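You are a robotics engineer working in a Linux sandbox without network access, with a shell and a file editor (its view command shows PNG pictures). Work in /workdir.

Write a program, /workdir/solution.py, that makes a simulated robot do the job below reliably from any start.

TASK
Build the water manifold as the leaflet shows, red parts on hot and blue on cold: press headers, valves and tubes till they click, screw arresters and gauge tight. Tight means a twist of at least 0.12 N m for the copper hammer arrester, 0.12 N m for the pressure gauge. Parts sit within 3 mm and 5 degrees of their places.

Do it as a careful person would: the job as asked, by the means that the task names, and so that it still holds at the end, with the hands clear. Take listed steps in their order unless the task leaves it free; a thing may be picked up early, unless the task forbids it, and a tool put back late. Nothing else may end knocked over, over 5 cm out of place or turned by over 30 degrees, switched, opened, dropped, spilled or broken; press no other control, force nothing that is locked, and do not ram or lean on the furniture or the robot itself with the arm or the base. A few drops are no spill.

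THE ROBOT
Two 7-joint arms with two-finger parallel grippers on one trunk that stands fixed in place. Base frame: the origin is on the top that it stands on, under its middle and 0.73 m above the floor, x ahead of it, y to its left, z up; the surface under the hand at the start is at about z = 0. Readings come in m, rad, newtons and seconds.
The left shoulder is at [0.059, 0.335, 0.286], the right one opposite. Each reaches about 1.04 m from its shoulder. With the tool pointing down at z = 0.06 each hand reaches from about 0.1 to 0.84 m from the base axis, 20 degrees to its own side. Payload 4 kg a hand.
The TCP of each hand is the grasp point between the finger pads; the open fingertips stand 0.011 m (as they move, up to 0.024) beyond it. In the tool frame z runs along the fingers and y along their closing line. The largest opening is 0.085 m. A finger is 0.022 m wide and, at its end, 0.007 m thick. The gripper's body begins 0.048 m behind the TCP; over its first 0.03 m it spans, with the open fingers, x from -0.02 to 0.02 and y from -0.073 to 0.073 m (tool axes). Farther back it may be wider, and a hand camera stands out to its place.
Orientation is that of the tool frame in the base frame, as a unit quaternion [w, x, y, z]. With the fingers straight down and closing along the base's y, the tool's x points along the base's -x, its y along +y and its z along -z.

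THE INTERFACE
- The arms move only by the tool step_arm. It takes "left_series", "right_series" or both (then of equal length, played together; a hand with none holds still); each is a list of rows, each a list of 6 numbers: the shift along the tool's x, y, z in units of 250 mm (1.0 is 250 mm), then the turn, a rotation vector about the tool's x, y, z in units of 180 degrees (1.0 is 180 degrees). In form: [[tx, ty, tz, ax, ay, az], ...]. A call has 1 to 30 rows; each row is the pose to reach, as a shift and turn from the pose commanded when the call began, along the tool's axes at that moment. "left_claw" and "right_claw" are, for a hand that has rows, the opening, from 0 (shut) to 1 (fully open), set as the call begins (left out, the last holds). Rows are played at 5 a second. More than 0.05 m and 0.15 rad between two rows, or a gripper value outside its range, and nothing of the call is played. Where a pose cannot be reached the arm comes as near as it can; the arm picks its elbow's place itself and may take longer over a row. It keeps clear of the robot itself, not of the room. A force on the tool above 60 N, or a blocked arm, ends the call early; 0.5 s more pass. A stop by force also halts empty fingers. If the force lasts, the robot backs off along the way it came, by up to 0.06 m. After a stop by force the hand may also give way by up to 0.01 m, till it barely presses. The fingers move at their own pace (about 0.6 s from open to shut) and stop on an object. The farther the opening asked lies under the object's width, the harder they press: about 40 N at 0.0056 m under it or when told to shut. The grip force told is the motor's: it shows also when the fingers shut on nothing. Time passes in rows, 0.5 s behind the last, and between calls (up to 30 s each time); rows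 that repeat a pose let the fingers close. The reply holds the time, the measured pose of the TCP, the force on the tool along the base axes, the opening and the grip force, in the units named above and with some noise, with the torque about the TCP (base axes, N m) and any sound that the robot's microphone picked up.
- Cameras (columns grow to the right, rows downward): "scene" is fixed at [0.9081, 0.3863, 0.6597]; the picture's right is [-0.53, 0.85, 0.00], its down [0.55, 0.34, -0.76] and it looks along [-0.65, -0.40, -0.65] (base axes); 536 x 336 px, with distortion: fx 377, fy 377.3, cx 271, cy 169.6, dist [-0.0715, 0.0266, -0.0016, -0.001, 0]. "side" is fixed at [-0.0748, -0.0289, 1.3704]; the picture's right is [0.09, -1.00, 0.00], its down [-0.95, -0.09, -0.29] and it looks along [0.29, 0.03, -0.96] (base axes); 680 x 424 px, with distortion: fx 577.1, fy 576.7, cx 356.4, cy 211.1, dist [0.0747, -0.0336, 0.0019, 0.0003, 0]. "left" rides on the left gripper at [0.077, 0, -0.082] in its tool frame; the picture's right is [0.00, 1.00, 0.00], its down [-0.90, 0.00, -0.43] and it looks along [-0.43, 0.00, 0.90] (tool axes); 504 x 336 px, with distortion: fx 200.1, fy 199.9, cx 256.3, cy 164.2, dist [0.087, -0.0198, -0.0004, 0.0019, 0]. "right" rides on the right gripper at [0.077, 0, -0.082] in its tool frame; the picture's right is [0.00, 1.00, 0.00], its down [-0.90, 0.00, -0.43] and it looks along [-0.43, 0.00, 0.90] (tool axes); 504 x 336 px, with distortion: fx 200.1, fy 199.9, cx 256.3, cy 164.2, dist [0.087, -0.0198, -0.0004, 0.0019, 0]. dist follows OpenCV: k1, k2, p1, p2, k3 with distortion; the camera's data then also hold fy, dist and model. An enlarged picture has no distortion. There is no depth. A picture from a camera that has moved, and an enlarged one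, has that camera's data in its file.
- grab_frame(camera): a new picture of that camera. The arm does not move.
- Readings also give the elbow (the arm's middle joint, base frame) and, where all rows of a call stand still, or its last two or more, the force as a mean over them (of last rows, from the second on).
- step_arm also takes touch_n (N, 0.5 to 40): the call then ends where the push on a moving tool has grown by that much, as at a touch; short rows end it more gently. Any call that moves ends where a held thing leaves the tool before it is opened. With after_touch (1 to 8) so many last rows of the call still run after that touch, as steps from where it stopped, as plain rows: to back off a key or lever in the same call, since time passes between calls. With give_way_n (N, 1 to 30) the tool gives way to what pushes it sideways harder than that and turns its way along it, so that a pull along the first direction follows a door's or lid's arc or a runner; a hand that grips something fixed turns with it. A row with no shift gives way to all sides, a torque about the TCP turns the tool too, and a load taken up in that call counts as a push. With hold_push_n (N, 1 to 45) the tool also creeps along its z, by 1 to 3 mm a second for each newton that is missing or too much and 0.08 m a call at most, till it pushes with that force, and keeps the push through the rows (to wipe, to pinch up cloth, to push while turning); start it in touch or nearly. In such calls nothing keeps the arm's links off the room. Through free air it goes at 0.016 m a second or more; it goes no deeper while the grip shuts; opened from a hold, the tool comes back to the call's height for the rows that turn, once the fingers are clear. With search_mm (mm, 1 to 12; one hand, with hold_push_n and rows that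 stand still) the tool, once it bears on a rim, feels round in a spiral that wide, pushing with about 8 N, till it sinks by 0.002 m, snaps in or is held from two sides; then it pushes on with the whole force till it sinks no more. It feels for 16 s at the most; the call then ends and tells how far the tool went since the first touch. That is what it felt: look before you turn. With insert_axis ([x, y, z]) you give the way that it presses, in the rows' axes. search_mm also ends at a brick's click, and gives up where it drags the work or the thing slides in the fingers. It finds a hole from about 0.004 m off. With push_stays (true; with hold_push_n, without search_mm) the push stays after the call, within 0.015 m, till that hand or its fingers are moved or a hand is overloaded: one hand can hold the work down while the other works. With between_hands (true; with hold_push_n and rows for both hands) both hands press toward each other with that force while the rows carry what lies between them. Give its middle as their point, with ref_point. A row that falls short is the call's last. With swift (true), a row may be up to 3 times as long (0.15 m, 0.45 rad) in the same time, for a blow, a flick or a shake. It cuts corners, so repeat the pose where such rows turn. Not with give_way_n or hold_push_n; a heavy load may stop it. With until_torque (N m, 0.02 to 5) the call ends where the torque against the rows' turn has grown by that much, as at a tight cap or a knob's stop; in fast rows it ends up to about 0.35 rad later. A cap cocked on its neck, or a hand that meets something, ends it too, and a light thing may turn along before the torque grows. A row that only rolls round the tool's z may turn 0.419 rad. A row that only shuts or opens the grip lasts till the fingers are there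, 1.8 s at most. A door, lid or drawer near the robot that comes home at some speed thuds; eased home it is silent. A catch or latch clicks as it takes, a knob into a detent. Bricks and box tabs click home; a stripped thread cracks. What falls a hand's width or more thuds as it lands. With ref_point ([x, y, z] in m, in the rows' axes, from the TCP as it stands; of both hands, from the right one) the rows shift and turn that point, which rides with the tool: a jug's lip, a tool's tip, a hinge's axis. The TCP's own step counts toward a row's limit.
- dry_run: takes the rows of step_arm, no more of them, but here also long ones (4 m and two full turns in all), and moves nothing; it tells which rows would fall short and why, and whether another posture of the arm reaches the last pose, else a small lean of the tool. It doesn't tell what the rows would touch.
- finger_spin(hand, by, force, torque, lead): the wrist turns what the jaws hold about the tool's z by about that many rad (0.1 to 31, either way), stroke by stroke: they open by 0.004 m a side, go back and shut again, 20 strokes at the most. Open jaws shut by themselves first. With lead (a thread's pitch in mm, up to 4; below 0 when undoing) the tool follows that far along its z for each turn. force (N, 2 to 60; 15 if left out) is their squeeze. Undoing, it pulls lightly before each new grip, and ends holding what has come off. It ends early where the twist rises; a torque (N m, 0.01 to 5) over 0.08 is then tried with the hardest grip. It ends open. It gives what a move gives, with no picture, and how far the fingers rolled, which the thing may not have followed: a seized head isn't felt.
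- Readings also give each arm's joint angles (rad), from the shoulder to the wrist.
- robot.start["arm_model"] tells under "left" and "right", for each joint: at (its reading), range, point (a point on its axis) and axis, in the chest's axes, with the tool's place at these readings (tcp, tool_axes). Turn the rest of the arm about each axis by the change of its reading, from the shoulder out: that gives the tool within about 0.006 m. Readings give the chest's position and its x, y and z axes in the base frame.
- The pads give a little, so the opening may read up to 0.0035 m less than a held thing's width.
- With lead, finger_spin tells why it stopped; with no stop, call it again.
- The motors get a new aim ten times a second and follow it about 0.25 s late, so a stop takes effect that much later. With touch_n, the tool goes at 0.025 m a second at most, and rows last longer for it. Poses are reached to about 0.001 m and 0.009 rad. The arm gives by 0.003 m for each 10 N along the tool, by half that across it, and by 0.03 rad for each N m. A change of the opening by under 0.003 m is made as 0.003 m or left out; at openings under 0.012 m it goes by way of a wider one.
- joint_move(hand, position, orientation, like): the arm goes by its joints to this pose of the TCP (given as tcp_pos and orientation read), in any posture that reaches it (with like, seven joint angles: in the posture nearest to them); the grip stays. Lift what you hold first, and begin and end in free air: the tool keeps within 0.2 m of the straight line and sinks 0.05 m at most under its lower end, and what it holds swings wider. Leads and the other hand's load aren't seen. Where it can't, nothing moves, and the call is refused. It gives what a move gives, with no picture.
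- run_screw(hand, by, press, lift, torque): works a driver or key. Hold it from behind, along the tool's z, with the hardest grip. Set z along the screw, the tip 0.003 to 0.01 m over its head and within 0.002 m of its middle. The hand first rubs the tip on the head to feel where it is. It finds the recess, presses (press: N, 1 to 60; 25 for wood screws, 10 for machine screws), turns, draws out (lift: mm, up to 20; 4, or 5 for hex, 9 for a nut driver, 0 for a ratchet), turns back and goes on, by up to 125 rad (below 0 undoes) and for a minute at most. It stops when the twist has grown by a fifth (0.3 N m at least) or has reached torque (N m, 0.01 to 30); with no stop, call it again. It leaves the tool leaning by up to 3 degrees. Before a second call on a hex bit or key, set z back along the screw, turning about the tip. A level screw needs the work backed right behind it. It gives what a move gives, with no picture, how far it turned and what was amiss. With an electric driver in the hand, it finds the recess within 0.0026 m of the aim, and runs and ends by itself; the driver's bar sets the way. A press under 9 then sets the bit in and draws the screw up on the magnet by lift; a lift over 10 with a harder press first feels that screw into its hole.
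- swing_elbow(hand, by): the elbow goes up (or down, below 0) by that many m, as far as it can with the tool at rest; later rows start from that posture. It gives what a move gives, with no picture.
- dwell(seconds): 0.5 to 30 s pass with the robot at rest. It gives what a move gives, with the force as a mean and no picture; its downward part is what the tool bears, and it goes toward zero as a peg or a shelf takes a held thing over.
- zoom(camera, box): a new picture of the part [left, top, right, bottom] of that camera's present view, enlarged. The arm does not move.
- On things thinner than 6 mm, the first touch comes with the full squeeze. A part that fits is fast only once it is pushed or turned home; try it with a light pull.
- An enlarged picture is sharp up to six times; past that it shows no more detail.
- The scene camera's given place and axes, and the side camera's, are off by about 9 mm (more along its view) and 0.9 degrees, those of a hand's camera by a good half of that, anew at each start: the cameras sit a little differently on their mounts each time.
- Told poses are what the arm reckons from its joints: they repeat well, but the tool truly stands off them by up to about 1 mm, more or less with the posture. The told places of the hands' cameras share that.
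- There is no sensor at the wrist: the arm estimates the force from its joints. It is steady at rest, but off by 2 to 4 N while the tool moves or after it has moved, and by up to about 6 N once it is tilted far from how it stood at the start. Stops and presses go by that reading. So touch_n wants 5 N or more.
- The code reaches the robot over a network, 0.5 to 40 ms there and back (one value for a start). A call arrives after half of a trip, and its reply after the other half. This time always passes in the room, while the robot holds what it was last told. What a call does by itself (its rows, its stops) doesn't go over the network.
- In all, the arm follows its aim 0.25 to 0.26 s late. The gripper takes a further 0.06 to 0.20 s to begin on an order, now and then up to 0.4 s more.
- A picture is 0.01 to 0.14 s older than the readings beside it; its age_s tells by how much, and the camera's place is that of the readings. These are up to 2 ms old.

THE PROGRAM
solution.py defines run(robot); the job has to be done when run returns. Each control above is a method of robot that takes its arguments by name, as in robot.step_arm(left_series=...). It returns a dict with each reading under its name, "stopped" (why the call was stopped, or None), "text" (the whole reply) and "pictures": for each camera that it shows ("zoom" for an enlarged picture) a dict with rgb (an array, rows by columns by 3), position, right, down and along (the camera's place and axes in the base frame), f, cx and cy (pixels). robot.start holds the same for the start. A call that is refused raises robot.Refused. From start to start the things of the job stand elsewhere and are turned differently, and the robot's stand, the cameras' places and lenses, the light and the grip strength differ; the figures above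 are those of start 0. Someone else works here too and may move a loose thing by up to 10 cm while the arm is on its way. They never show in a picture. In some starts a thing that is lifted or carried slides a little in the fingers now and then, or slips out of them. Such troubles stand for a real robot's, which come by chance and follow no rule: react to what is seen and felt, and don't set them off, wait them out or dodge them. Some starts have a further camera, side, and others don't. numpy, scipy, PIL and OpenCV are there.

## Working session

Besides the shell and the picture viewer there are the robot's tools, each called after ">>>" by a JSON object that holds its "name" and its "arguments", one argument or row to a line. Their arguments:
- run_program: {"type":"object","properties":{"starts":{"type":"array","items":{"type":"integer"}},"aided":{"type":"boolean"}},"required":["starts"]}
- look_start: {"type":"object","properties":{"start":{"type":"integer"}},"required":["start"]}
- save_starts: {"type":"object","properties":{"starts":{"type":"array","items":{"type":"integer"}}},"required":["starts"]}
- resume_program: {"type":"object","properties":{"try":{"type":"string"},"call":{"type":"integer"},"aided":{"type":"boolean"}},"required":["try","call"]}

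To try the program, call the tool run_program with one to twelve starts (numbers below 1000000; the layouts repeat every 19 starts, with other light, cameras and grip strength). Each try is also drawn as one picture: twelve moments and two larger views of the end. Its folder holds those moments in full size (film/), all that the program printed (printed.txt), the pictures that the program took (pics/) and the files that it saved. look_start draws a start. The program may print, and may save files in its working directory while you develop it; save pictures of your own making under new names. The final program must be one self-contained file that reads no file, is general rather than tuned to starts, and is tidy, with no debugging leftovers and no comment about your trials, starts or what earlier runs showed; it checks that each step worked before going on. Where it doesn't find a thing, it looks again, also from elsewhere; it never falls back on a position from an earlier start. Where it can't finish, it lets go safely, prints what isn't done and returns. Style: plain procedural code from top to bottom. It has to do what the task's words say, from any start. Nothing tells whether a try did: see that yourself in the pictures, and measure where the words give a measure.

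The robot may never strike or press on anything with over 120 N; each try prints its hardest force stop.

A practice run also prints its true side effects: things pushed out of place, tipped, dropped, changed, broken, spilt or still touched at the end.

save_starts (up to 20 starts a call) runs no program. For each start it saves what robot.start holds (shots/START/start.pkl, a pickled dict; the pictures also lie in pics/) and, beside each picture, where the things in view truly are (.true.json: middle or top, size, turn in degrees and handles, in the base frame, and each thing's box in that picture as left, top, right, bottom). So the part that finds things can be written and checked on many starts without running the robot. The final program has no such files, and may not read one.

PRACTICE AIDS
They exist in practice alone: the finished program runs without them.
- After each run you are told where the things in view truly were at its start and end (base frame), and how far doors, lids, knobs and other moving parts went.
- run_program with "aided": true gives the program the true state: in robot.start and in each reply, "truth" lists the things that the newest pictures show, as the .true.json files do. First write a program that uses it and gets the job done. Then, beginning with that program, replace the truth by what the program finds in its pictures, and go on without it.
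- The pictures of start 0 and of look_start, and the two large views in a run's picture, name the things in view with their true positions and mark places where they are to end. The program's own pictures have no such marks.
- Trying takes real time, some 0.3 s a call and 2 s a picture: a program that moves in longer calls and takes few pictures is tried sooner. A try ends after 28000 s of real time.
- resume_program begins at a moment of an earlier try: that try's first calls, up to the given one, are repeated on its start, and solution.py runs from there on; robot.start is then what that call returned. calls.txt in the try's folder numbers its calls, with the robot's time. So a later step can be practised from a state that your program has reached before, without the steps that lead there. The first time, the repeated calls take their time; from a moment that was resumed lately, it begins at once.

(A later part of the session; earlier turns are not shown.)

```bash
cd /workdir; ls; wc -l src/*
```

```text
ba.py
exp
geo.py
old
pics
runs
shots
solution.py
src
start0
t1.py
t2.py
t3.py
t4.py
tile.py
tmp
truths.py
vis.py
   56 src/a_base.py
  160 src/b_shapes.py
   67 src/c_kin.py
  137 src/d_motion.py
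   25 src/dev.py
  217 src/e_vision.py
  177 src/f_find.py
  133 src/g_plan.py
  972 total
```

```bash
cd /workdir; cat src/a_base.py src/b_shapes.py src/c_kin.py
```

```text
import itertools

import cv2
import numpy as np
from scipy.spatial import ConvexHull
from scipy.spatial.transform import Rotation

MM = 0.001
DEG = np.pi / 180
X, Y, Z = np.eye(3)
HANDS = ("left", "right")
inv = np.linalg.inv
norm = np.linalg.norm
state = {}


class Trouble(Exception):
    """A step did not work out."""


def shift(x=0.0, y=0.0, z=0.0):
    pose = np.eye(4)
    pose[:3, 3] = x, y, z
    return pose


def turn(vector):
    pose = np.eye(4)
    pose[:3, :3] = cv2.Rodrigues(np.asarray(vector, float))[0]
    return pose


def apply(pose, points):
    return points @ np.swapaxes(pose[..., :3, :3], -1, -2) + pose[..., None, :3, 3]


def rotvec(pose):
    return Rotation.from_matrix(pose[:3, :3]).as_rotvec()


def spins(axis, angles):
    """Rotation matrices about one coordinate axis (0, 1 or 2) for an array of angles."""
    i, j = (axis + 1) % 3, (axis + 2) % 3
    result = np.zeros(np.shape(angles) + (3, 3))
    result[..., axis, axis] = 1
    result[..., i, i] = result[..., j, j] = np.cos(angles)
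    result[..., j, i] = np.sin(angles)
    result[..., i, j] = -np.sin(angles)
    return result


def yaws(count):
    return np.array([turn(Z * 2 * np.pi * k / count) for k in range(count)])


DOWN = turn(Y * np.pi)


# ---------------------------------------------------------------- what things look like (mm)

def solid(points, colour, round_=False, sharp=True):
    """A convex piece of a thing. Only sharp pieces are used for measuring outlines."""
    hull = ConvexHull(np.asarray(points, float) * MM)
    return dict(points=hull.points[hull.vertices], faces=hull.points[hull.simplices], normals=hull.equations[:, :3],
                planes=np.unique(hull.equations.round(6), axis=0), centre=(hull.max_bound + hull.min_bound) / 2,
                half=(hull.max_bound - hull.min_bound) / 2, colour=colour, round=round_, sharp=sharp)


def block(xs, ys, zs, colour=None, radius=0.0, sharp=True):
    corners = np.array(list(itertools.product(*[(min(a) + radius, max(a) - radius) for a in (xs, ys, zs)])))
    ball = np.array([d / norm(d) for d in np.array(list(itertools.product((-1.0, 0, 1), repeat=3))) if d.any()])
    return solid((corners[:, None] + radius * ball).reshape(-1, 3), colour, sharp=sharp)


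def lathe(profile, colour=None, x=0.0, y=0.0, sides=32, sharp=True):
    angles = np.arange(sides) * 2 * np.pi / sides
    return solid([(x + r * np.cos(a), y + r * np.sin(a), z) for z, r in profile for a in angles], colour, True, sharp)


def shape(*solids):
    """Solids with points spread over their outer surface, about equally many for each colour."""
    random = np.random.default_rng(0)
    points, normals, colours = [], [], []
    for colour in sorted({s["colour"] for s in solids if s["colour"]}):
        faces = np.concatenate([s["faces"] for s in solids if s["colour"] == colour])
        area = norm(np.cross(faces[:, 1] - faces[:, 0], faces[:, 2] - faces[:, 0]), axis=1)
        chosen = random.choice(len(faces), 400, p=area / area.sum())
        p = (faces[chosen] * random.dirichlet([1, 1, 1], 400)[..., None]).sum(1)
        n = np.concatenate([s["normals"] for s in solids if s["colour"] == colour])[chosen]
        outer = np.all([((p + MM * n) @ s["planes"][:, :3].T + s["planes"][:, 3]).max(1) > 0 for s in solids], axis=0)
        keep = np.flatnonzero(outer)[:90]
        points.append(p[keep])
        normals.append(n[keep])
        colours += [colour] * len(keep)
    corners = np.concatenate([s["points"] for s in solids])
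    centre = (corners.max(0) + corners.min(0)) / 2
    return dict(solids=solids, corners=corners, centre=centre, radius=norm(corners - centre, axis=1).max(),
                points=np.reshape(np.concatenate(points or [[]]), (-1, 3)),
                normals=np.reshape(np.concatenate(normals or [[]]), (-1, 3)), colours=np.array(colours))


PORTS = {"red": (-82.5, -27.5, 27.5, 82.5), "blue": (-110, -55, 0, 55, 110)}
HEADER_END = {"red": 116, "blue": 143.5}
ROW_X = {"red": -43, "blue": 43}
RACK_SLOTS = (-60, 0, 60)


def header_shape(colour):
    """Origin under the middle, the three copper stubs toward +y, the brass studs toward -y."""
    ports, end = PORTS[colour], HEADER_END[colour]
    return shape(block((-15, 15), (-end, end), (0, 30), "dark", 3),
                 *[block((-15.3, 15.3), (y + 26, y + 29), (0, 30.3), colour, 1.4, sharp=False) for y in ports[:-1]],
                 *[lathe([(30, 12.2), (34, 12.2)], "brass", y=y, sides=6) for y in ports],
                 *[lathe([(34, 5.8), (44, 5.8)], "brass", y=y) for y in ports[:-3]],
                 *[lathe([(34, 7.9), (49.5, 7.9), (51, 6.4)], "copper", y=y) for y in ports[-3:]])


def valve_shape(colour):
    """The handle points along +x."""
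    return shape(lathe([(0, 12.45), (3, 12.45)], "dark"), lathe([(57, 12.45), (60, 12.45)], "dark"),
                 lathe([(3, 12.7), (19, 12.7), (24, 9.3)], "brass"), lathe([(36, 9.3), (41, 12.7), (57, 12.7)], "brass"),
                 block((-10.5, 10.5), (-10.5, 10.5), (22.5, 37.5), "brass", 2.5),
                 block((10, 18), (-4.8, 4.8), (25.2, 34.8), "brass", 2, sharp=False),
                 block((17.8, 25.2), (-5.9, 5.9), (12, 48), colour, 3))


def clip_solids(colour, end):
    x, y = ROW_X[colour], end * HEADER_END[colour]
    return [block((x - 19.9, x - 15.5), (y - end * 21.7, y), (15.5, 34.3), colour, sharp=False),
            block((x + 15.5, x + 19.9), (y - end * 21.7, y), (15.5, 34.3), colour, sharp=False),
            block((x - 19.9, x + 19.9), (y + end * 0.5, y + end * 4.4), (15.5, 34.3), colour, sharp=False),
            block((x - 19.9, x + 19.9), (y - end * 21.7, y + end * 4.4), (15.5, 18), colour, sharp=False)]


SHAPES = {
    "board": shape(block((-80, 80), (-165, 165), (0, 15.5), "wood"),
                   *[s for colour in ROW_X for end in (-1, 1) for s in clip_solids(colour, end)]),
    "rack": shape(block((-90, 90), (-20, 20), (0, 26), "wood")),
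    "gauge": shape(lathe([(0, 12), (13, 12)], sharp=False), lathe([(13, 8), (27, 8)], sharp=False),
                   lathe([(27, 24.4), (47.7, 24.4)], sharp=False), lathe([(47.7, 24.4), (48, 24.4)], "white")),
    "arrester": shape(lathe([(0, 12), (13, 12)], "brass", sharp=False), lathe([(13, 6.5), (17, 6.5)], "brass"),
                      lathe([(17, 8), (22, 13.45), (92.3, 13.45), (99.5, 8.9)], "copper")),
}
# The gauge's dial is told from other bright patches by the dimmer ring round it.
for key, ring in (("points", yaws(40)[:, :3, :3] @ [0.03, 0, 0.048]), ("normals", np.tile(Z, (40, 1))), ("colours", ["dim"] * 40)):
    SHAPES["gauge"][key] = np.concatenate([SHAPES["gauge"][key], ring])
for tint in PORTS:
    SHAPES[tint + " header"] = header_shape(tint)
    SHAPES[tint + " valve"] = valve_shape(tint)
    SHAPES[tint + " tube"] = shape(lathe([(0, 8), (90, 8)], tint))
    SHAPES[tint + " rack"] = shape(*SHAPES["rack"]["solids"], *[lathe([(26, 8), (96, 8)], tint, x=x) for x in RACK_SLOTS])

# The robot's own mast and arm bases in the base frame; round the board, the leaflet and the neighbouring work.
SHAPES["stand"] = shape(lathe([(0, 52), (60, 52)]), block((-90, 85), (-32, 32), (35, 100)), block((-300, 30), (-30, 30), (100, 900)),
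                        *[lathe([(z0, r), (z1, r)], x=60, y=y) for y in (-330, 330) for z0, z1, r in ((0, 170, 49), (170, 370, 62))])
SHAPES["leaflet"] = shape(block((0, 60), (-213, 213), (0, 308)))
SHAPES["neighbours"] = shape(block((171, 248), (-1000, -393), (0, 14)), block((171, 248), (-1000, -410), (0, 47)),
                             block((255, 440), (-1000, -530), (0, 270)), block((-30, 130), (-1000, -435), (0, 10)))
LEAFLET_PLACE = shift(0.236) @ turn(Y * 30 * DEG)
TABLE = np.array([[-0.36, -0.56], [0.435, 0.368]])


def thing(name, pose):
    return dict(name=name, kind=name.split()[-1], shape=SHAPES[name], pose=pose)


def middle(item):
    return apply(item["pose"], item["shape"]["centre"][None])[0]


def fingertip(width):
    """How far the fingertips stand beyond the TCP at this opening."""
    return np.sqrt(0.05715 ** 2 - (width / 2 - 0.0047) ** 2) - 0.0324


def gripper_balls(width):
    """Balls (x, y, z, radius in the tool frame) that stand for the hand, with more margin away from the fingers."""
    y, z = width / 2 / MM, fingertip(width) / MM
    finger = [(x, y + out, z - back, 0) for x in (-11, -4, 4, 11)
              for out, back in ((0, 0), (7, 0), (13, 6), (13, 18), (13, 30), (0, 18))]
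    finger += [(x, *ball) for x in (-9, 9) for ball in ((y + 11, z - 38, 10), (y + 23, z - 48, 11), (y / 2 + 40, -55, 13), (59, -76, 14))]
    finger += [(0, 23, -69, 22), (0, 23, -88, 24), (-38, 12, -103, 24), (55, 25, -155, 28)]
    body = [(0, 0, -69, 22), (0, 0, -115, 43), (0, 0, -148, 44), (55, 0, -115, 18), (81.5, 0, -100, 26)]
    body += [(0, 0, -back, 56) for back in (190, 230, 270, 310)]
    return np.concatenate([finger, np.multiply(finger, [1, -1, 1, 1]), body]) * MM


def gripper_thing(pose, width):
    """The fingers as a hand camera sees them."""
    y, z = width / 2 / MM, fingertip(width) / MM
    pad = list(itertools.product((-11, 11), (y, y + 7), (z - 37.5, z - 0.7)))
    back = [(x, *p) for x in (-7.5, 7.5) for p in ((y + 1, z - 1), (y + 7, z - 1), (y + 13.5, z - 7), (y + 13.5, z - 38), (y + 1, z - 38))]
    link = [(x, *p) for x in (-20, 20) for p in ((y, z - 42), (y + 16, z - 33), (y + 34, z - 45), (72, -80), (0, -50))]
    return dict(pose=pose, shape=dict(solids=[solid(np.multiply(p, [1, side, 1]), "pad" if p is pad else None, sharp=p is pad)
                                              for p in (pad, back, link) for side in (-1, 1)]))


def clearance(balls, things):
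    """Least gap between each set of balls (..., n, 4) and the things or the table top."""
    points, radii = balls[..., :3].reshape(-1, 3), balls[..., 3].ravel()
    gap = np.minimum(points[:, 2] + 0.004 - radii, 0.05)
    for item in things:
        near = np.flatnonzero(norm(points - middle(item), axis=1) < item["shape"]["radius"] + radii + 0.04)
        local = apply(inv(item["pose"]), points[near])
        for piece in item["shape"]["solids"] if len(near) else ():
            out = np.abs(local - piece["centre"])
            if piece["round"]:
                out = np.c_[norm(out[:, :2], axis=1), np.full(len(out), -1.0), out[:, 2]]
            out = out - piece["half"]
            gap[near] = np.minimum(gap[near], norm(np.maximum(out, 0), axis=1) + np.minimum(out.max(1), 0) - radii[near])
    return gap.reshape(balls.shape[:-1]).min(-1)


def place_balls(poses, balls):
    centres = apply(poses, balls[:, :3])
    return np.concatenate([centres, np.broadcast_to(balls[:, 3:], centres.shape[:-1] + (1,))], -1)


# ---------------------------------------------------------------- the arms

UPPER_ARM, FOREARM, HAND = 0.4208, 0.3143, 0.3095
SIDE = {"left": 1, "right": -1}
SHOULDER = {hand: np.array([0.06, 0.33 * side, 0.286]) for hand, side in SIDE.items()}
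JOINT_SIGNS = {"left": np.array([-1, 1, 1, 1, 1, 1, 1]), "right": np.array([1, 1, -1, 1, -1, 1, -1])}
JOINT_LOW = np.array([-3.054, -2.199, -3.054, 0.035, -3.054, -2.042, -3.054])
JOINT_HIGH = np.array([3.054, 2.199, 3.054, 2.531, 3.054, 2.042, 3.054])
FLANGE = np.diag([-1.0, -1.0, 1.0])


def link_offset(hand, shoulder_axes, elbow_axes):
    """The links of an arm stand a little to the side of each other."""
    return SIDE[hand] * (0.0117 * shoulder_axes[..., 1] - 0.0131 * elbow_axes[..., 1])


def forward(hand, joints):
    """Tool poses for an array of joint angles, and balls that stand for the upper arm and forearm."""
    a = np.moveaxis(joints * JOINT_SIGNS[hand], -1, 0)
    upper = spins(2, a[0]) @ spins(1, a[1])
    fore = upper @ spins(2, a[2]) @ spins(1, a[3])
    axes = fore @ spins(2, a[4]) @ spins(1, a[5]) @ spins(2, a[6]) @ FLANGE
    elbow = SHOULDER[hand] + UPPER_ARM * upper[..., 2]
    wrist = elbow + FOREARM * fore[..., 2] + link_offset(hand, upper, fore)
    pose = np.zeros(axes.shape[:-2] + (4, 4))
    pose[..., :3, :3], pose[..., :3, 3], pose[..., 3, 3] = axes, wrist + HAND * axes[..., 2], 1
    links = [elbow + k * (SHOULDER[hand] - elbow) for k in (0, 0.2, 0.4, 0.6)] + [elbow + k * (wrist - elbow) for k in (0.25, 0.5, 0.75)]
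    links = np.stack(links, -2)
    return pose, np.concatenate([links, np.full(links.shape[:-1] + (1,), 0.07)], -1)


def postures(hand, poses):
    """Joint angles for each tool pose, over elbow places and both wrist bends, and how awkward each is."""
    poses = poses.reshape(-1, 1, 4, 4)
    swivel, offset = np.linspace(-1.5, 1.5, 13)[:, None], 0
    for _ in range(2):
        line = poses[..., :3, 3] - HAND * poses[..., :3, 2] - SHOULDER[hand] - offset
        span = norm(line, axis=-1, keepdims=True)
        line = line / span
        up = Z - 0.2 * X - line * (line @ (Z - 0.2 * X))[..., None]
        up /= norm(up, axis=-1, keepdims=True)
        along = np.clip((UPPER_ARM ** 2 - FOREARM ** 2 + span ** 2) / (2 * span), -UPPER_ARM, UPPER_ARM)
        elbow = along * line + np.sqrt(UPPER_ARM ** 2 - along ** 2) * (np.cos(swivel) * up + np.sin(swivel) * np.cross(line, up))
        ahead = np.where((elbow * line)[..., :2].sum(-1) > 0, 1, -1)
        a1 = np.arctan2(ahead * elbow[..., 1], ahead * elbow[..., 0])
        a2 = ahead * np.arccos(np.clip(elbow[..., 2] / UPPER_ARM, -1, 1))
        upper = spins(2, a1) @ spins(1, a2)
        forearm = np.einsum("...ji,...j->...i", upper, span * line - elbow)
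        a3 = np.arctan2(forearm[..., 1], forearm[..., 0])
        a4 = np.arctan2(norm(forearm[..., :2], axis=-1), forearm[..., 2])
        fore = upper @ spins(2, a3) @ spins(1, a4)
        offset = link_offset(hand, upper, fore)
    rest = np.swapaxes(fore, -1, -2) @ poses[..., :3, :3] @ FLANGE
    joints, costs = [], []
    for bend in (1, -1):
        a5 = np.arctan2(bend * rest[..., 1, 2], bend * rest[..., 0, 2])
        a6 = bend * np.arccos(np.clip(rest[..., 2, 2], -1, 1))
        a7 = np.arctan2(bend * rest[..., 2, 1], -bend * rest[..., 2, 0])
        joints.append(np.stack([a1, a2, a3, a4, a5, a6, a7], -1) * JOINT_SIGNS[hand])
        room = np.minimum(joints[-1] - JOINT_LOW, JOINT_HIGH - joints[-1]) / [0.3, 0.2, 0.3, 0.12, 0.3, 0.2, 0.25]
        cost = 0.4 * swivel[:, 0] ** 2 + 0.15 * (a3 ** 2 + a5 ** 2) + 0.05 * a1 ** 2 + 0.4 * (bend < 0)
        cost = cost + 4 * (np.maximum(1 - room, 0) ** 2).sum(-1) + 30 * np.maximum(span[..., 0] - 0.69, 0)
        cost = cost + 10 * np.maximum(-0.15 - elbow[..., 0], 0) + 10 * np.maximum(0.1 - elbow[..., 2], 0)
        costs.append(np.where((room.min(-1) > 0.15) & (span[..., 0] < 0.727), cost, np.inf))
    return np.concatenate(joints, 1), np.concatenate(costs, 1)
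```

```bash
cd /workdir; cat src/d_motion.py src/g_plan.py src/dev.py t4.py
```

```text
# ---------------------------------------------------------------- moving

def call(control, **arguments):
    """Use a control of the robot and keep its readings."""
    reply = getattr(state["robot"], control)(**arguments)
    state["readings"].update(reply)
    state["clicks"] += "snap" in str(reply.get("heard")) or "click" in str(reply.get("heard"))
    trace(control, arguments, reply)  #dev
    return reply


def reading(hand, name):
    return np.array(state["readings"][f"{hand}_{name}"], float)


def tool(hand):
    pose = shift(*reading(hand, "tcp_pos"))
    pose[:3, :3] = Rotation.from_quat(np.roll(reading(hand, "orientation"), -1)).as_matrix()
    return pose


def aim(hand):
    """The commanded pose; after a stop or a push it is not known, and the measured one stands in."""
    return state["aim"].get(hand, tool(hand))


def step(hand, change, stride=0.03, rests=0, **options):
    """Move the tool straight by a change of pose given in its own axes."""
    offset, rotation = change[:3, 3], rotvec(change)
    count = int(np.clip(np.ceil(max(norm(offset) / stride, norm(rotation) / 0.12)), 1, 30 - rests))
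    rows = [np.r_[offset / 0.25, rotation / np.pi] * min(k / count, 1) for k in range(1, count + rests + 1)]
    before = state["aim"].pop(hand, None)
    reply = call("step_arm", **{hand + "_series": np.array(rows).tolist()}, **options)
    if before is not None and not reply["stopped"] and "hold_push_n" not in options and "out of reach" not in reply["text"]:
        state["aim"][hand] = before @ change
    return reply


def move(hand, pose, **options):
    return step(hand, inv(aim(hand)) @ pose, **options)


def rise(hand, height, **options):
    return move(hand, shift(z=height) @ aim(hand), **options)


def open_to(hand, width):
    """Set the fingers and return the opening that they came to."""
    step(hand, np.eye(4), **{hand + "_claw": float(np.clip(width / 0.085, 0, 1))})
    return float(reading(hand, "gripper_width"))


def others(part):
    return [item for item in state["things"] if item is not part and not item.get("lost")]


def other_arm(hand):
    other = HANDS[hand == "left"]
    pose, links = forward(other, reading(other, "joint angles"))
    balls = np.r_[links, [[*(pose[:3, 3] - back * pose[:3, 2]), 0.08] for back in (0.03, 0.13, 0.22, 0.31)]]
    columns = [dict(centre=ball[:3], half=np.full(3, ball[3]), round=True) for ball in balls]
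    return dict(pose=np.eye(4), shape=dict(solids=columns, centre=np.zeros(3), radius=2))


def path_is_clear(hand, path, balls, things):
    """Check straight stretches in joint space; near its ends the path may be as tight as the ends are."""
    joints = np.concatenate([np.linspace(a, b, int(np.abs(b - a).max() / 0.05) + 3) for a, b in zip(path, path[1:])])
    poses, links = forward(hand, joints)
    gap = clearance(place_balls(poses, balls), things)
    needed = np.full(len(gap), 0.025)
    for end in (0, -1):
        needed = np.minimum(needed, min(gap[end], 0.02) - 0.002 + 0.1 * norm(poses[:, :3, 3] - poses[end, :3, 3], axis=1))
    return (gap > needed).all() and clearance(links[:, :3], things).min() > 0 and clearance(links[:, 4:], things).min() > 0


def lifted(hand, joints):
    """The posture itself, and like postures with the tool higher up and more upright, with the time that they take."""
    pose = forward(hand, joints)[0]
    upright = turn(np.cross(pose[:3, 2], -Z))
    ways = [(0.0, joints)]
    for height, straighten in ((0.06, False), (0.12, False), (0.2, False), (0.15, True), (0.28, True)):
        high = shift(*pose[:3, 3] + height * Z) @ (upright if straighten else np.eye(4)) @ shift(*-pose[:3, 3]) @ pose
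        options, cost = postures(hand, high)
        change = np.abs(options[0] - joints).max(1) + np.where(np.isfinite(cost[0]), 0, np.inf)
        if change.min() < 1.6:
            ways.append((0.3 + 4 * height + 0.3 * straighten, options[0, change.argmin()]))
    return ways


def go_to_posture(hand, start, joints, pose=None):
    """One straight stretch in joint space, halved where the tool would swing wide or dip."""
    line = forward(hand, np.linspace(start, joints, 11))[0][:, :3, 3]
    if norm(line - np.linspace(line[0], line[-1], 11), axis=1).max() > 0.15 or line[:, 2].min() < line[[0, -1], 2].min() - 0.035:
        go_to_posture(hand, start, (start + joints) / 2)
        start = (start + joints) / 2
        return go_to_posture(hand, start, joints, pose)
    pose = forward(hand, joints)[0] if pose is None else pose
    quaternion = np.roll(Rotation.from_matrix(pose[:3, :3]).as_quat(), 1)
    reply = call("joint_move", hand=hand, position=pose[:3, 3].tolist(), orientation=quaternion.tolist(), like=joints.tolist())
    state["aim"][hand] = pose
    if reply["stopped"] or norm(tool(hand)[:3, 3] - pose[:3, 3]) > 0.01:
        del state["aim"][hand]
        raise Trouble(f"the {hand} arm was stopped on its way: {reply['stopped']}")


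def travel(hand, pose, load=None, then=None):
    """Go to a pose by a clear way. The load is a held part; then is a pose to be reached from there in a straight line."""
    balls = gripper_balls(reading(hand, "gripper_width"))
    if load is not None:
        points = apply(inv(load["hold"]), load["shape"]["points"])
        balls = np.r_[balls, np.c_[points, np.full(len(points), 0.004)]]
    things = others(load) + [other_arm(hand)]
    options, cost = postures(hand, np.array([pose, pose if then is None else then]))
    cost = cost.sum(0) + 0.4 * np.abs(options[0] - reading(hand, "joint angles")).max(1)
    for choice in [k for k in np.argsort(cost)[:8] if np.isfinite(cost[k])]:
        start, goal = reading(hand, "joint angles"), options[0, choice]
        for (_, a), (_, b) in sorted(itertools.product(lifted(hand, start), lifted(hand, goal)), key=lambda w: w[0][0] + w[1][0]):
            path = [start] + [a] * (a is not start) + [b] * (b is not goal) + [goal]
            if path_is_clear(hand, path, balls, things):
                try:
                    for here, there in zip(path, path[1:]):
                        go_to_posture(hand, here, there, pose if there is goal else None)
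                    return
                except state["robot"].Refused:
                    log("refused", hand, here, there)  #dev
                    break
    raise Trouble(f"no clear way for the {hand} arm")


def park(hand):
    """Fold an arm away to its own side."""
    joints = np.array([1.2 * SIDE[hand], 0.0, 0.0, 1.55, 0.0, 1.59, 0.0]) * JOINT_SIGNS[hand]
    pose = forward(hand, joints)[0]
    if norm(tool(hand)[:3, 3] - pose[:3, 3]) > 0.03:
        travel(hand, pose)


# ---------------------------------------------------------------- choosing a grasp

END_OVER_END = {"valve": shift(z=0.06) @ turn(X * np.pi), "tube": shift(z=0.09) @ turn(X * np.pi)}
SCREWED = ("gauge", "arrester")
# Grasps from above: the point between the pads (mm), the width, the headings of the tool (degrees), and a cost.
TOP_GRASPS = {
    "header": [((0, y, z), 30, (90, 270), abs(y) / 40 + (z - 24) / 8) for y in (0, -12, 12, -25, 25) for z in (24, 30)],
    "valve": [((0, 0, 44), 25.4, (0, 180), 0), ((6.25, 0, 22), 37.9, (90, 270), 0.5)],
    "arrester": [((0, 0, 85), 26.9, range(0, 360, 30), 0)],
    "gauge": [((0, 0, 38), 48.8, range(0, 360, 15), 0)],
    "tube": [((0, 0, 75), 16, range(0, 360, 30), 0)],
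}
# Where along its axis (mm) a lying part may be taken, the best place first.
SIDE_GRASPS = {"valve": (30,), "arrester": (55, 68, 42, 80), "tube": (45, 60, 30), "gauge": (38,), "header": (48.5,)}


def upright(part):
    return part["pose"][2, 2] > 0.98


def pinch(frame, width, depth):
    """The tool pointing down the frame's z, with the frame's origin that deep between the fingers."""
    return frame @ DOWN @ shift(z=depth - fingertip(width))


def grasps(part):
    """Ways to take a part as it rests: the tool's pose, the width and a cost."""
    kind, pose, ways = part["kind"], part["pose"], []
    if upright(part):
        for (point, width, headings, cost), lean in itertools.product(TOP_GRASPS[kind], (0, -8, 8, -16, 16)):
            ways += [(pinch(pose @ shift(*np.multiply(point, MM)) @ turn(Z * heading * DEG) @ turn(Y * lean * DEG), width * MM, 0.01),
                      width * MM, cost + abs(lean) / 5) for heading in headings]
        return ways
    axis = pose[:3, 2]
    across = np.cross(Z, axis) / norm(np.cross(Z, axis))
    frame = np.eye(4)
    frame[:3, :3] = np.c_[axis, across, np.cross(axis, across)]
    extent = part["shape"]["corners"] @ pose[:3, :3].T @ across
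    places = [(z * MM * axis + (extent.max() + extent.min()) / 2 * across, np.ptp(extent), 0.3 * k) for k, z in enumerate(SIDE_GRASPS[kind])]
    if kind == "header":
        places = [(pose[:3, :3] @ [0, y * MM, SIDE_GRASPS[kind][0] * MM], 0.0158, abs(y) / 30) for y in PORTS[part["name"].split()[0]][-3:-1]]
    floor = apply(pose, part["shape"]["corners"])[:, 2].min()
    for (offset, width, cost), tilt, heading in itertools.product(places, range(-60, 61, 10), (0, 180)):
        point = pose[:3, 3] + offset
        depth = min((point[2] - floor - 0.0025 - 0.011 * np.sin(abs(tilt) * DEG)) / np.cos(tilt * DEG), 0.01)
        if depth > -0.003 and (kind != "header" or tilt > 0):
            ways.append((pinch(shift(*point) @ frame @ turn(Y * tilt * DEG) @ turn(Z * heading * DEG), width, depth), width, cost))
    if kind == "valve":
        ways += [(pinch(shift(*pose[:3, 3] + 0.03 * axis) @ frame @ turn(Z * heading * DEG) @ turn(Y * tilt * DEG), 0.06, 0.008), 0.06, 1)
                 for heading in (90, 270) for tilt in (0, -20, 20)]
    return ways


def pose_costs(hand, poses, width, things):
    """For each tool pose: what it costs to be there and just above, the posture, and how wide the fingers may open."""
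    joints, cost = postures(hand, np.r_[poses, shift(z=0.06) @ poses])
    cost = (cost[:len(poses)] + cost[len(poses):]) / 2
    joints, cost = joints[np.arange(len(poses)), cost.argmin(1)], cost.min(1)
    openings = np.zeros(len(poses))
    some = np.flatnonzero(np.isfinite(cost))
    if len(some):
        shut = clearance(place_balls(poses[some], gripper_balls(width)), things)
        gaps = np.array([np.minimum(shut, clearance(place_balls(poses[some], gripper_balls(width + extra)), things)) for extra in (0.014, 0.007)])
        tight = np.where(gaps > 0.0012, np.maximum(0.006 - gaps, 0) ** 2 / 0.002 ** 2, np.inf) + [[0], [1.2]]
        links = clearance(forward(hand, joints[some])[1][:, [0, 1, 4, 5, 6]], things)
        cost[some] += tight.min(0) + np.where(links > 0.005, 0, np.inf)
        openings[some] = width + np.where(tight.argmin(0), 0.007, 0.014)
    return cost, joints, openings


def plan(part, goals, goal_costs, steepest, hands=HANDS):
    """The best hand, grasp and goal for moving a part, with the tool no further than so steep from upright at the goal; or None."""
    things, best = others(part), dict(cost=np.inf)
    twins = [np.eye(4)] + [END_OVER_END[part["kind"]]] * (part["kind"] in END_OVER_END)
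    ways = [(pose, width, cost, inv(part["pose"] @ twin) @ pose) for pose, width, cost in grasps(part) for twin in twins]
    ways = [way for way in ways if (goals[0] @ way[3])[2, 2] < -np.cos(steepest)]
    for hand, width in itertools.product(hands, sorted({way[1] for way in ways})):
        poses, _, costs, holds = map(np.array, zip(*[way for way in ways if way[1] == width]))
        pick_costs, pick_joints, openings = pose_costs(hand, poses, width, things)
        costs = costs + pick_costs + (2 + poses[:, 2, 2] + (goals[0] @ holds)[:, 2, 2]) ** 2 + 0.7 * (hand != state.get("hand", hand))
        costs += [4 * sum(hand == h and np.abs(hold - old).max() < 0.02 for h, old in part.get("tried", [])) for hold in holds]
        for k in np.argsort(costs)[:16]:
            if costs[k] + goal_costs.min() < best["cost"]:
                place_costs, joints, releases = pose_costs(hand, goals @ holds[k], width, things)
                total = costs[k] + goal_costs + place_costs + 0.2 * np.abs(joints - pick_joints[k]).max(1)
                if total.min() < best["cost"]:
                    best = dict(cost=total.min(), hand=hand, hold=holds[k], grasp=poses[k], width=width, opening=openings[k],
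                                goal=goals[total.argmin()], release=releases[total.argmin()])
    return best if best["cost"] < 25 else None


def plan_mounting(part, target, hands=HANDS):
    goals = target @ yaws(12 if part["kind"] in ROUND else 1)
    return plan(part, goals, np.zeros(len(goals)), (3 if part["kind"] in SCREWED else 20) * DEG, hands)


def free_places(part, rest, target):
    """Poses on free spots of the table that a hand can also reach the part's place on the board from, and their costs."""
    spots = table_spots(0.03)
    ring = np.concatenate([yaws(12)[:, :3, 0] * radius for radius in (0.015, 0.035, 0.06)]) + 0.012 * Z
    spots = spots[clearance(np.concatenate([spots[:, None] + ring, np.zeros((len(spots), len(ring), 1))], 2), others(part)) > 0.004]
    spots = spots[(np.abs(apply(inv(state["board"]["pose"]), spots)[:, :2] - TABLE.mean(0)) < np.ptp(TABLE, axis=0) / 2 - 0.08).all(1)]
    costs = []
    for hand in HANDS:
        down = postures(hand, np.array([shift(*spot + 0.08 * Z) @ DOWN @ turn(Z * np.pi) for spot in spots]))[1].min(1)
        leaning = [pinch(target @ shift(z=0.06) @ turn(Z * a * DEG) @ turn(Y * 10 * DEG), 0.03, 0) for a in range(0, 360, 45)]
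        costs.append(down + postures(hand, np.array(leaning))[1].min())
    costs = np.min(costs, axis=0) + 3 * norm(spots - target[:3, 3], axis=1) + 2 * norm(spots - middle(part), axis=1)
    poses, pose_cost = [], []
    while len(poses) < 5 and np.isfinite(costs.min()):
        spot = spots[costs.argmin()]
        poses.append(shift(*spot) @ yaws(18) @ rest)
        pose_cost += [costs.min()] * 18
        costs = np.where(norm(spots - spot, axis=1) < 0.085, np.inf, costs)
    poses, points = np.concatenate(poses), part["shape"]["points"]
    gap = clearance(place_balls(shift(z=0.01) @ poses, np.c_[points, np.zeros(len(points))]), others(part))
    return poses, np.where(gap > 0.012, pose_cost, np.inf)


def plan_move(part, target):
    """The next move for a part: onto its place, else upright onto a free spot, else as it rests onto a free spot."""
    move_ = plan_mounting(part, target) if upright(part) else None
    if move_ and move_["cost"] < 10:
        return dict(move_, final=True)
    options = [dict(move_, final=True)] if move_ else []
    level = shift(*-middle(part)[:2], -apply(part["pose"], part["shape"]["corners"])[:, 2].min()) @ part["pose"]
    for rest, steepest, extra in [(np.eye(4), 72, 3 * upright(part))] + [(level, 45, 6)] * (not upright(part)):
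        if not options or min(option["cost"] for option in options) > 9:
            move_ = plan(part, *free_places(part, rest, target), steepest * DEG)
            options += [dict(move_, final=False, cost=move_["cost"] + extra)] if move_ else []
    return min(options, key=lambda option: option["cost"], default=None)


import pickle, time
np.set_printoptions(precision=3, suppress=True, linewidth=200)
LOG = []
PICS = []
def log(*a):
    LOG.append('%4d ' % len(TRACE) + '%6.1f ' % state.get('readings', {}).get('clock', 0) + ' '.join(('%.3f' % x if isinstance(x, (float, np.floating)) else str(x)) for x in a))
def pp(T):
    return '(%.1f %.1f %.1f | %.1f %.1f %.1f)' % (*T[:3, 3] * 1000, *Rotation.from_matrix(T[:3, :3]).as_euler('ZYX', degrees=True))
def keep(hand, shot):
    PICS.append(dict(hand=hand, tool=tool(hand), f=shot['f'], cx=shot['cx'], cy=shot['cy'], width=float(reading(hand, 'gripper_width')), tag='', mount=state['mount'][hand].copy(), clock=state['readings']['clock'],
                     known=[(t['name'], t['pose'].copy(), t.get('hold')) for t in state['things'] if 'name' in t and not t.get('lost')], rgb=shot['rgb']))
TRACE = []
def trace(control, a, r):
    h = a.get('hand') or a.get('camera') or ('left' if 'left_series' in a else 'right')
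    if control == 'zoom':
        TRACE.append('%4d zoom pic %d' % (len(TRACE) + 1, len(PICS))); return
    opts = {k: (round(v, 3) if isinstance(v, float) else v) for k, v in a.items() if not isinstance(v, list) and k != 'hand'}
    extra = [l for l in r['text'].split('\n') if not l.startswith(('left_', 'right_', 'chest', 'clock', 'left joints', 'right joints', 'stops so far', 'stopped', 'truth'))]
    TRACE.append('%4d %6.1f %s %s %s %s F%s w%.1f %s %s' % (len(TRACE) + 1, r['clock'], control[:6], h[0], opts or '', pp(tool(h)), r[h + '_contact_force'], r[h + '_gripper_width'] * 1000, (r['stopped'] or '')[:110], ' '.join(extra)[:250]))
def dump():
    open('log.txt', 'w').write('\n'.join(LOG) + '\n')
    open('trace.txt', 'w').write('\n'.join(TRACE) + '\n')
    pickle.dump(PICS, open('pics.pkl', 'wb'))
exec(open('/workdir/vis.py').read())
def world(s):
    T=truth(s); yb=[t['centre'][1] for t in T if t['name']=='red tube'][0]-0.315
    B=thing('board',shift(0.285,yb)); state['board']=B
    W=[thing('stand',np.eye(4)),B,thing('leaflet',B['pose']@LEAFLET_PLACE),thing('neighbours',B['pose'])]
    for c,y in (('red',0.315),('blue',-0.315)):
        W.append(thing('rack',shift(0.3,yb+y))); W+=[dict(thing(c+' tube',shift(0.3+x/1000,yb+y,0.006)),loose=True) for x in RACK_SLOTS]
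    for t in T:
        n=t['name']; c=np.array(t['centre']); a=t['yaw']*DEG
        if 'tube' in n: continue
        if 'header' in n:
            name=('red' if 'hot' in n else 'blue')+' header'
            R=rests(name)[0] if c[2]>0.02 else rests(name)[1]
            pose=turn(Z*(a+np.pi/2))@R
            if c[2]<0.02 and SIDEFLIP.get(s): pose=turn(Z*(a+np.pi/2))@rests(name)[2]
        elif 'valve' in n:
            name=n.split()[0]+' valve'; pose=rests(name)[1]; h=pose[:3,0]; pose=turn(Z*(a-np.arctan2(h[1],h[0])))@pose
        elif 'gauge' in n: name='gauge'; pose=np.eye(4)
        else: name='arrester'; pose=np.eye(4) if c[2]>0.03 else turn(Z*a)@rests(name)[1]
        it=dict(thing(name,pose),loose=True); m=middle(it); it['pose']=shift(*(c-m)[:2])@pose; W.append(it)
    state['things']=W; return B['pose']
SIDEFLIP={}
def targets(B):
    out=[]
    P=lambda c,k,z: B@shift(ROW_X[c]*MM,PORTS[c][k]*MM,z)@turn(Z*np.pi)
    out.append([(c+' header',B@shift(ROW_X[c]*MM,0,0.018)) for c in('blue','red')])
    out.append([('gauge',P('blue',0,0.052))]); out.append([('arrester',P('blue',1,0.052)),('arrester',P('red',0,0.052))])
    for kind,z in(('valve',0.052),('tube',0.095)):
        for c in('blue','red'): out.append([(c+' '+kind,P(c,k,z)) for k in(-3,-2,-1)])
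    return out
if __name__=='__main__':
  print(rests('red valve')[1].round(3))
  for s in map(int,sys.argv[1:]):
    B=world(s); state.pop('hand',None); line=[]; t0=time.time()
    for st in targets(B):
        for name,tg in st:
            parts=[p for p in state['things'] if p.get('name')==name and p.get('loose')]
            if not parts: line.append('-'); continue
            for p in sorted(parts,key=lambda p:norm(middle(p)-tg[:3,3])):
                txt=''
                for k in range(4):
                    m=plan_move(p,tg)
                    if not m: txt+='NONE'; break
                    txt+='%s%.0f%s'%(m['hand'][0].upper(),m['cost'],'' if m['final'] else '>' if m['goal'][2,2]>0.9 else '~'); p['pose']=m['goal']; state['hand']=m['hand']
                    if m['final']: p['loose']=False; break
                line.append(name[0]+name.split()[-1][0]+':'+txt)
                if not p['loose']: break
    print(s,' '.join(line),'%.0fs'%(time.time()-t0),flush=True)
```

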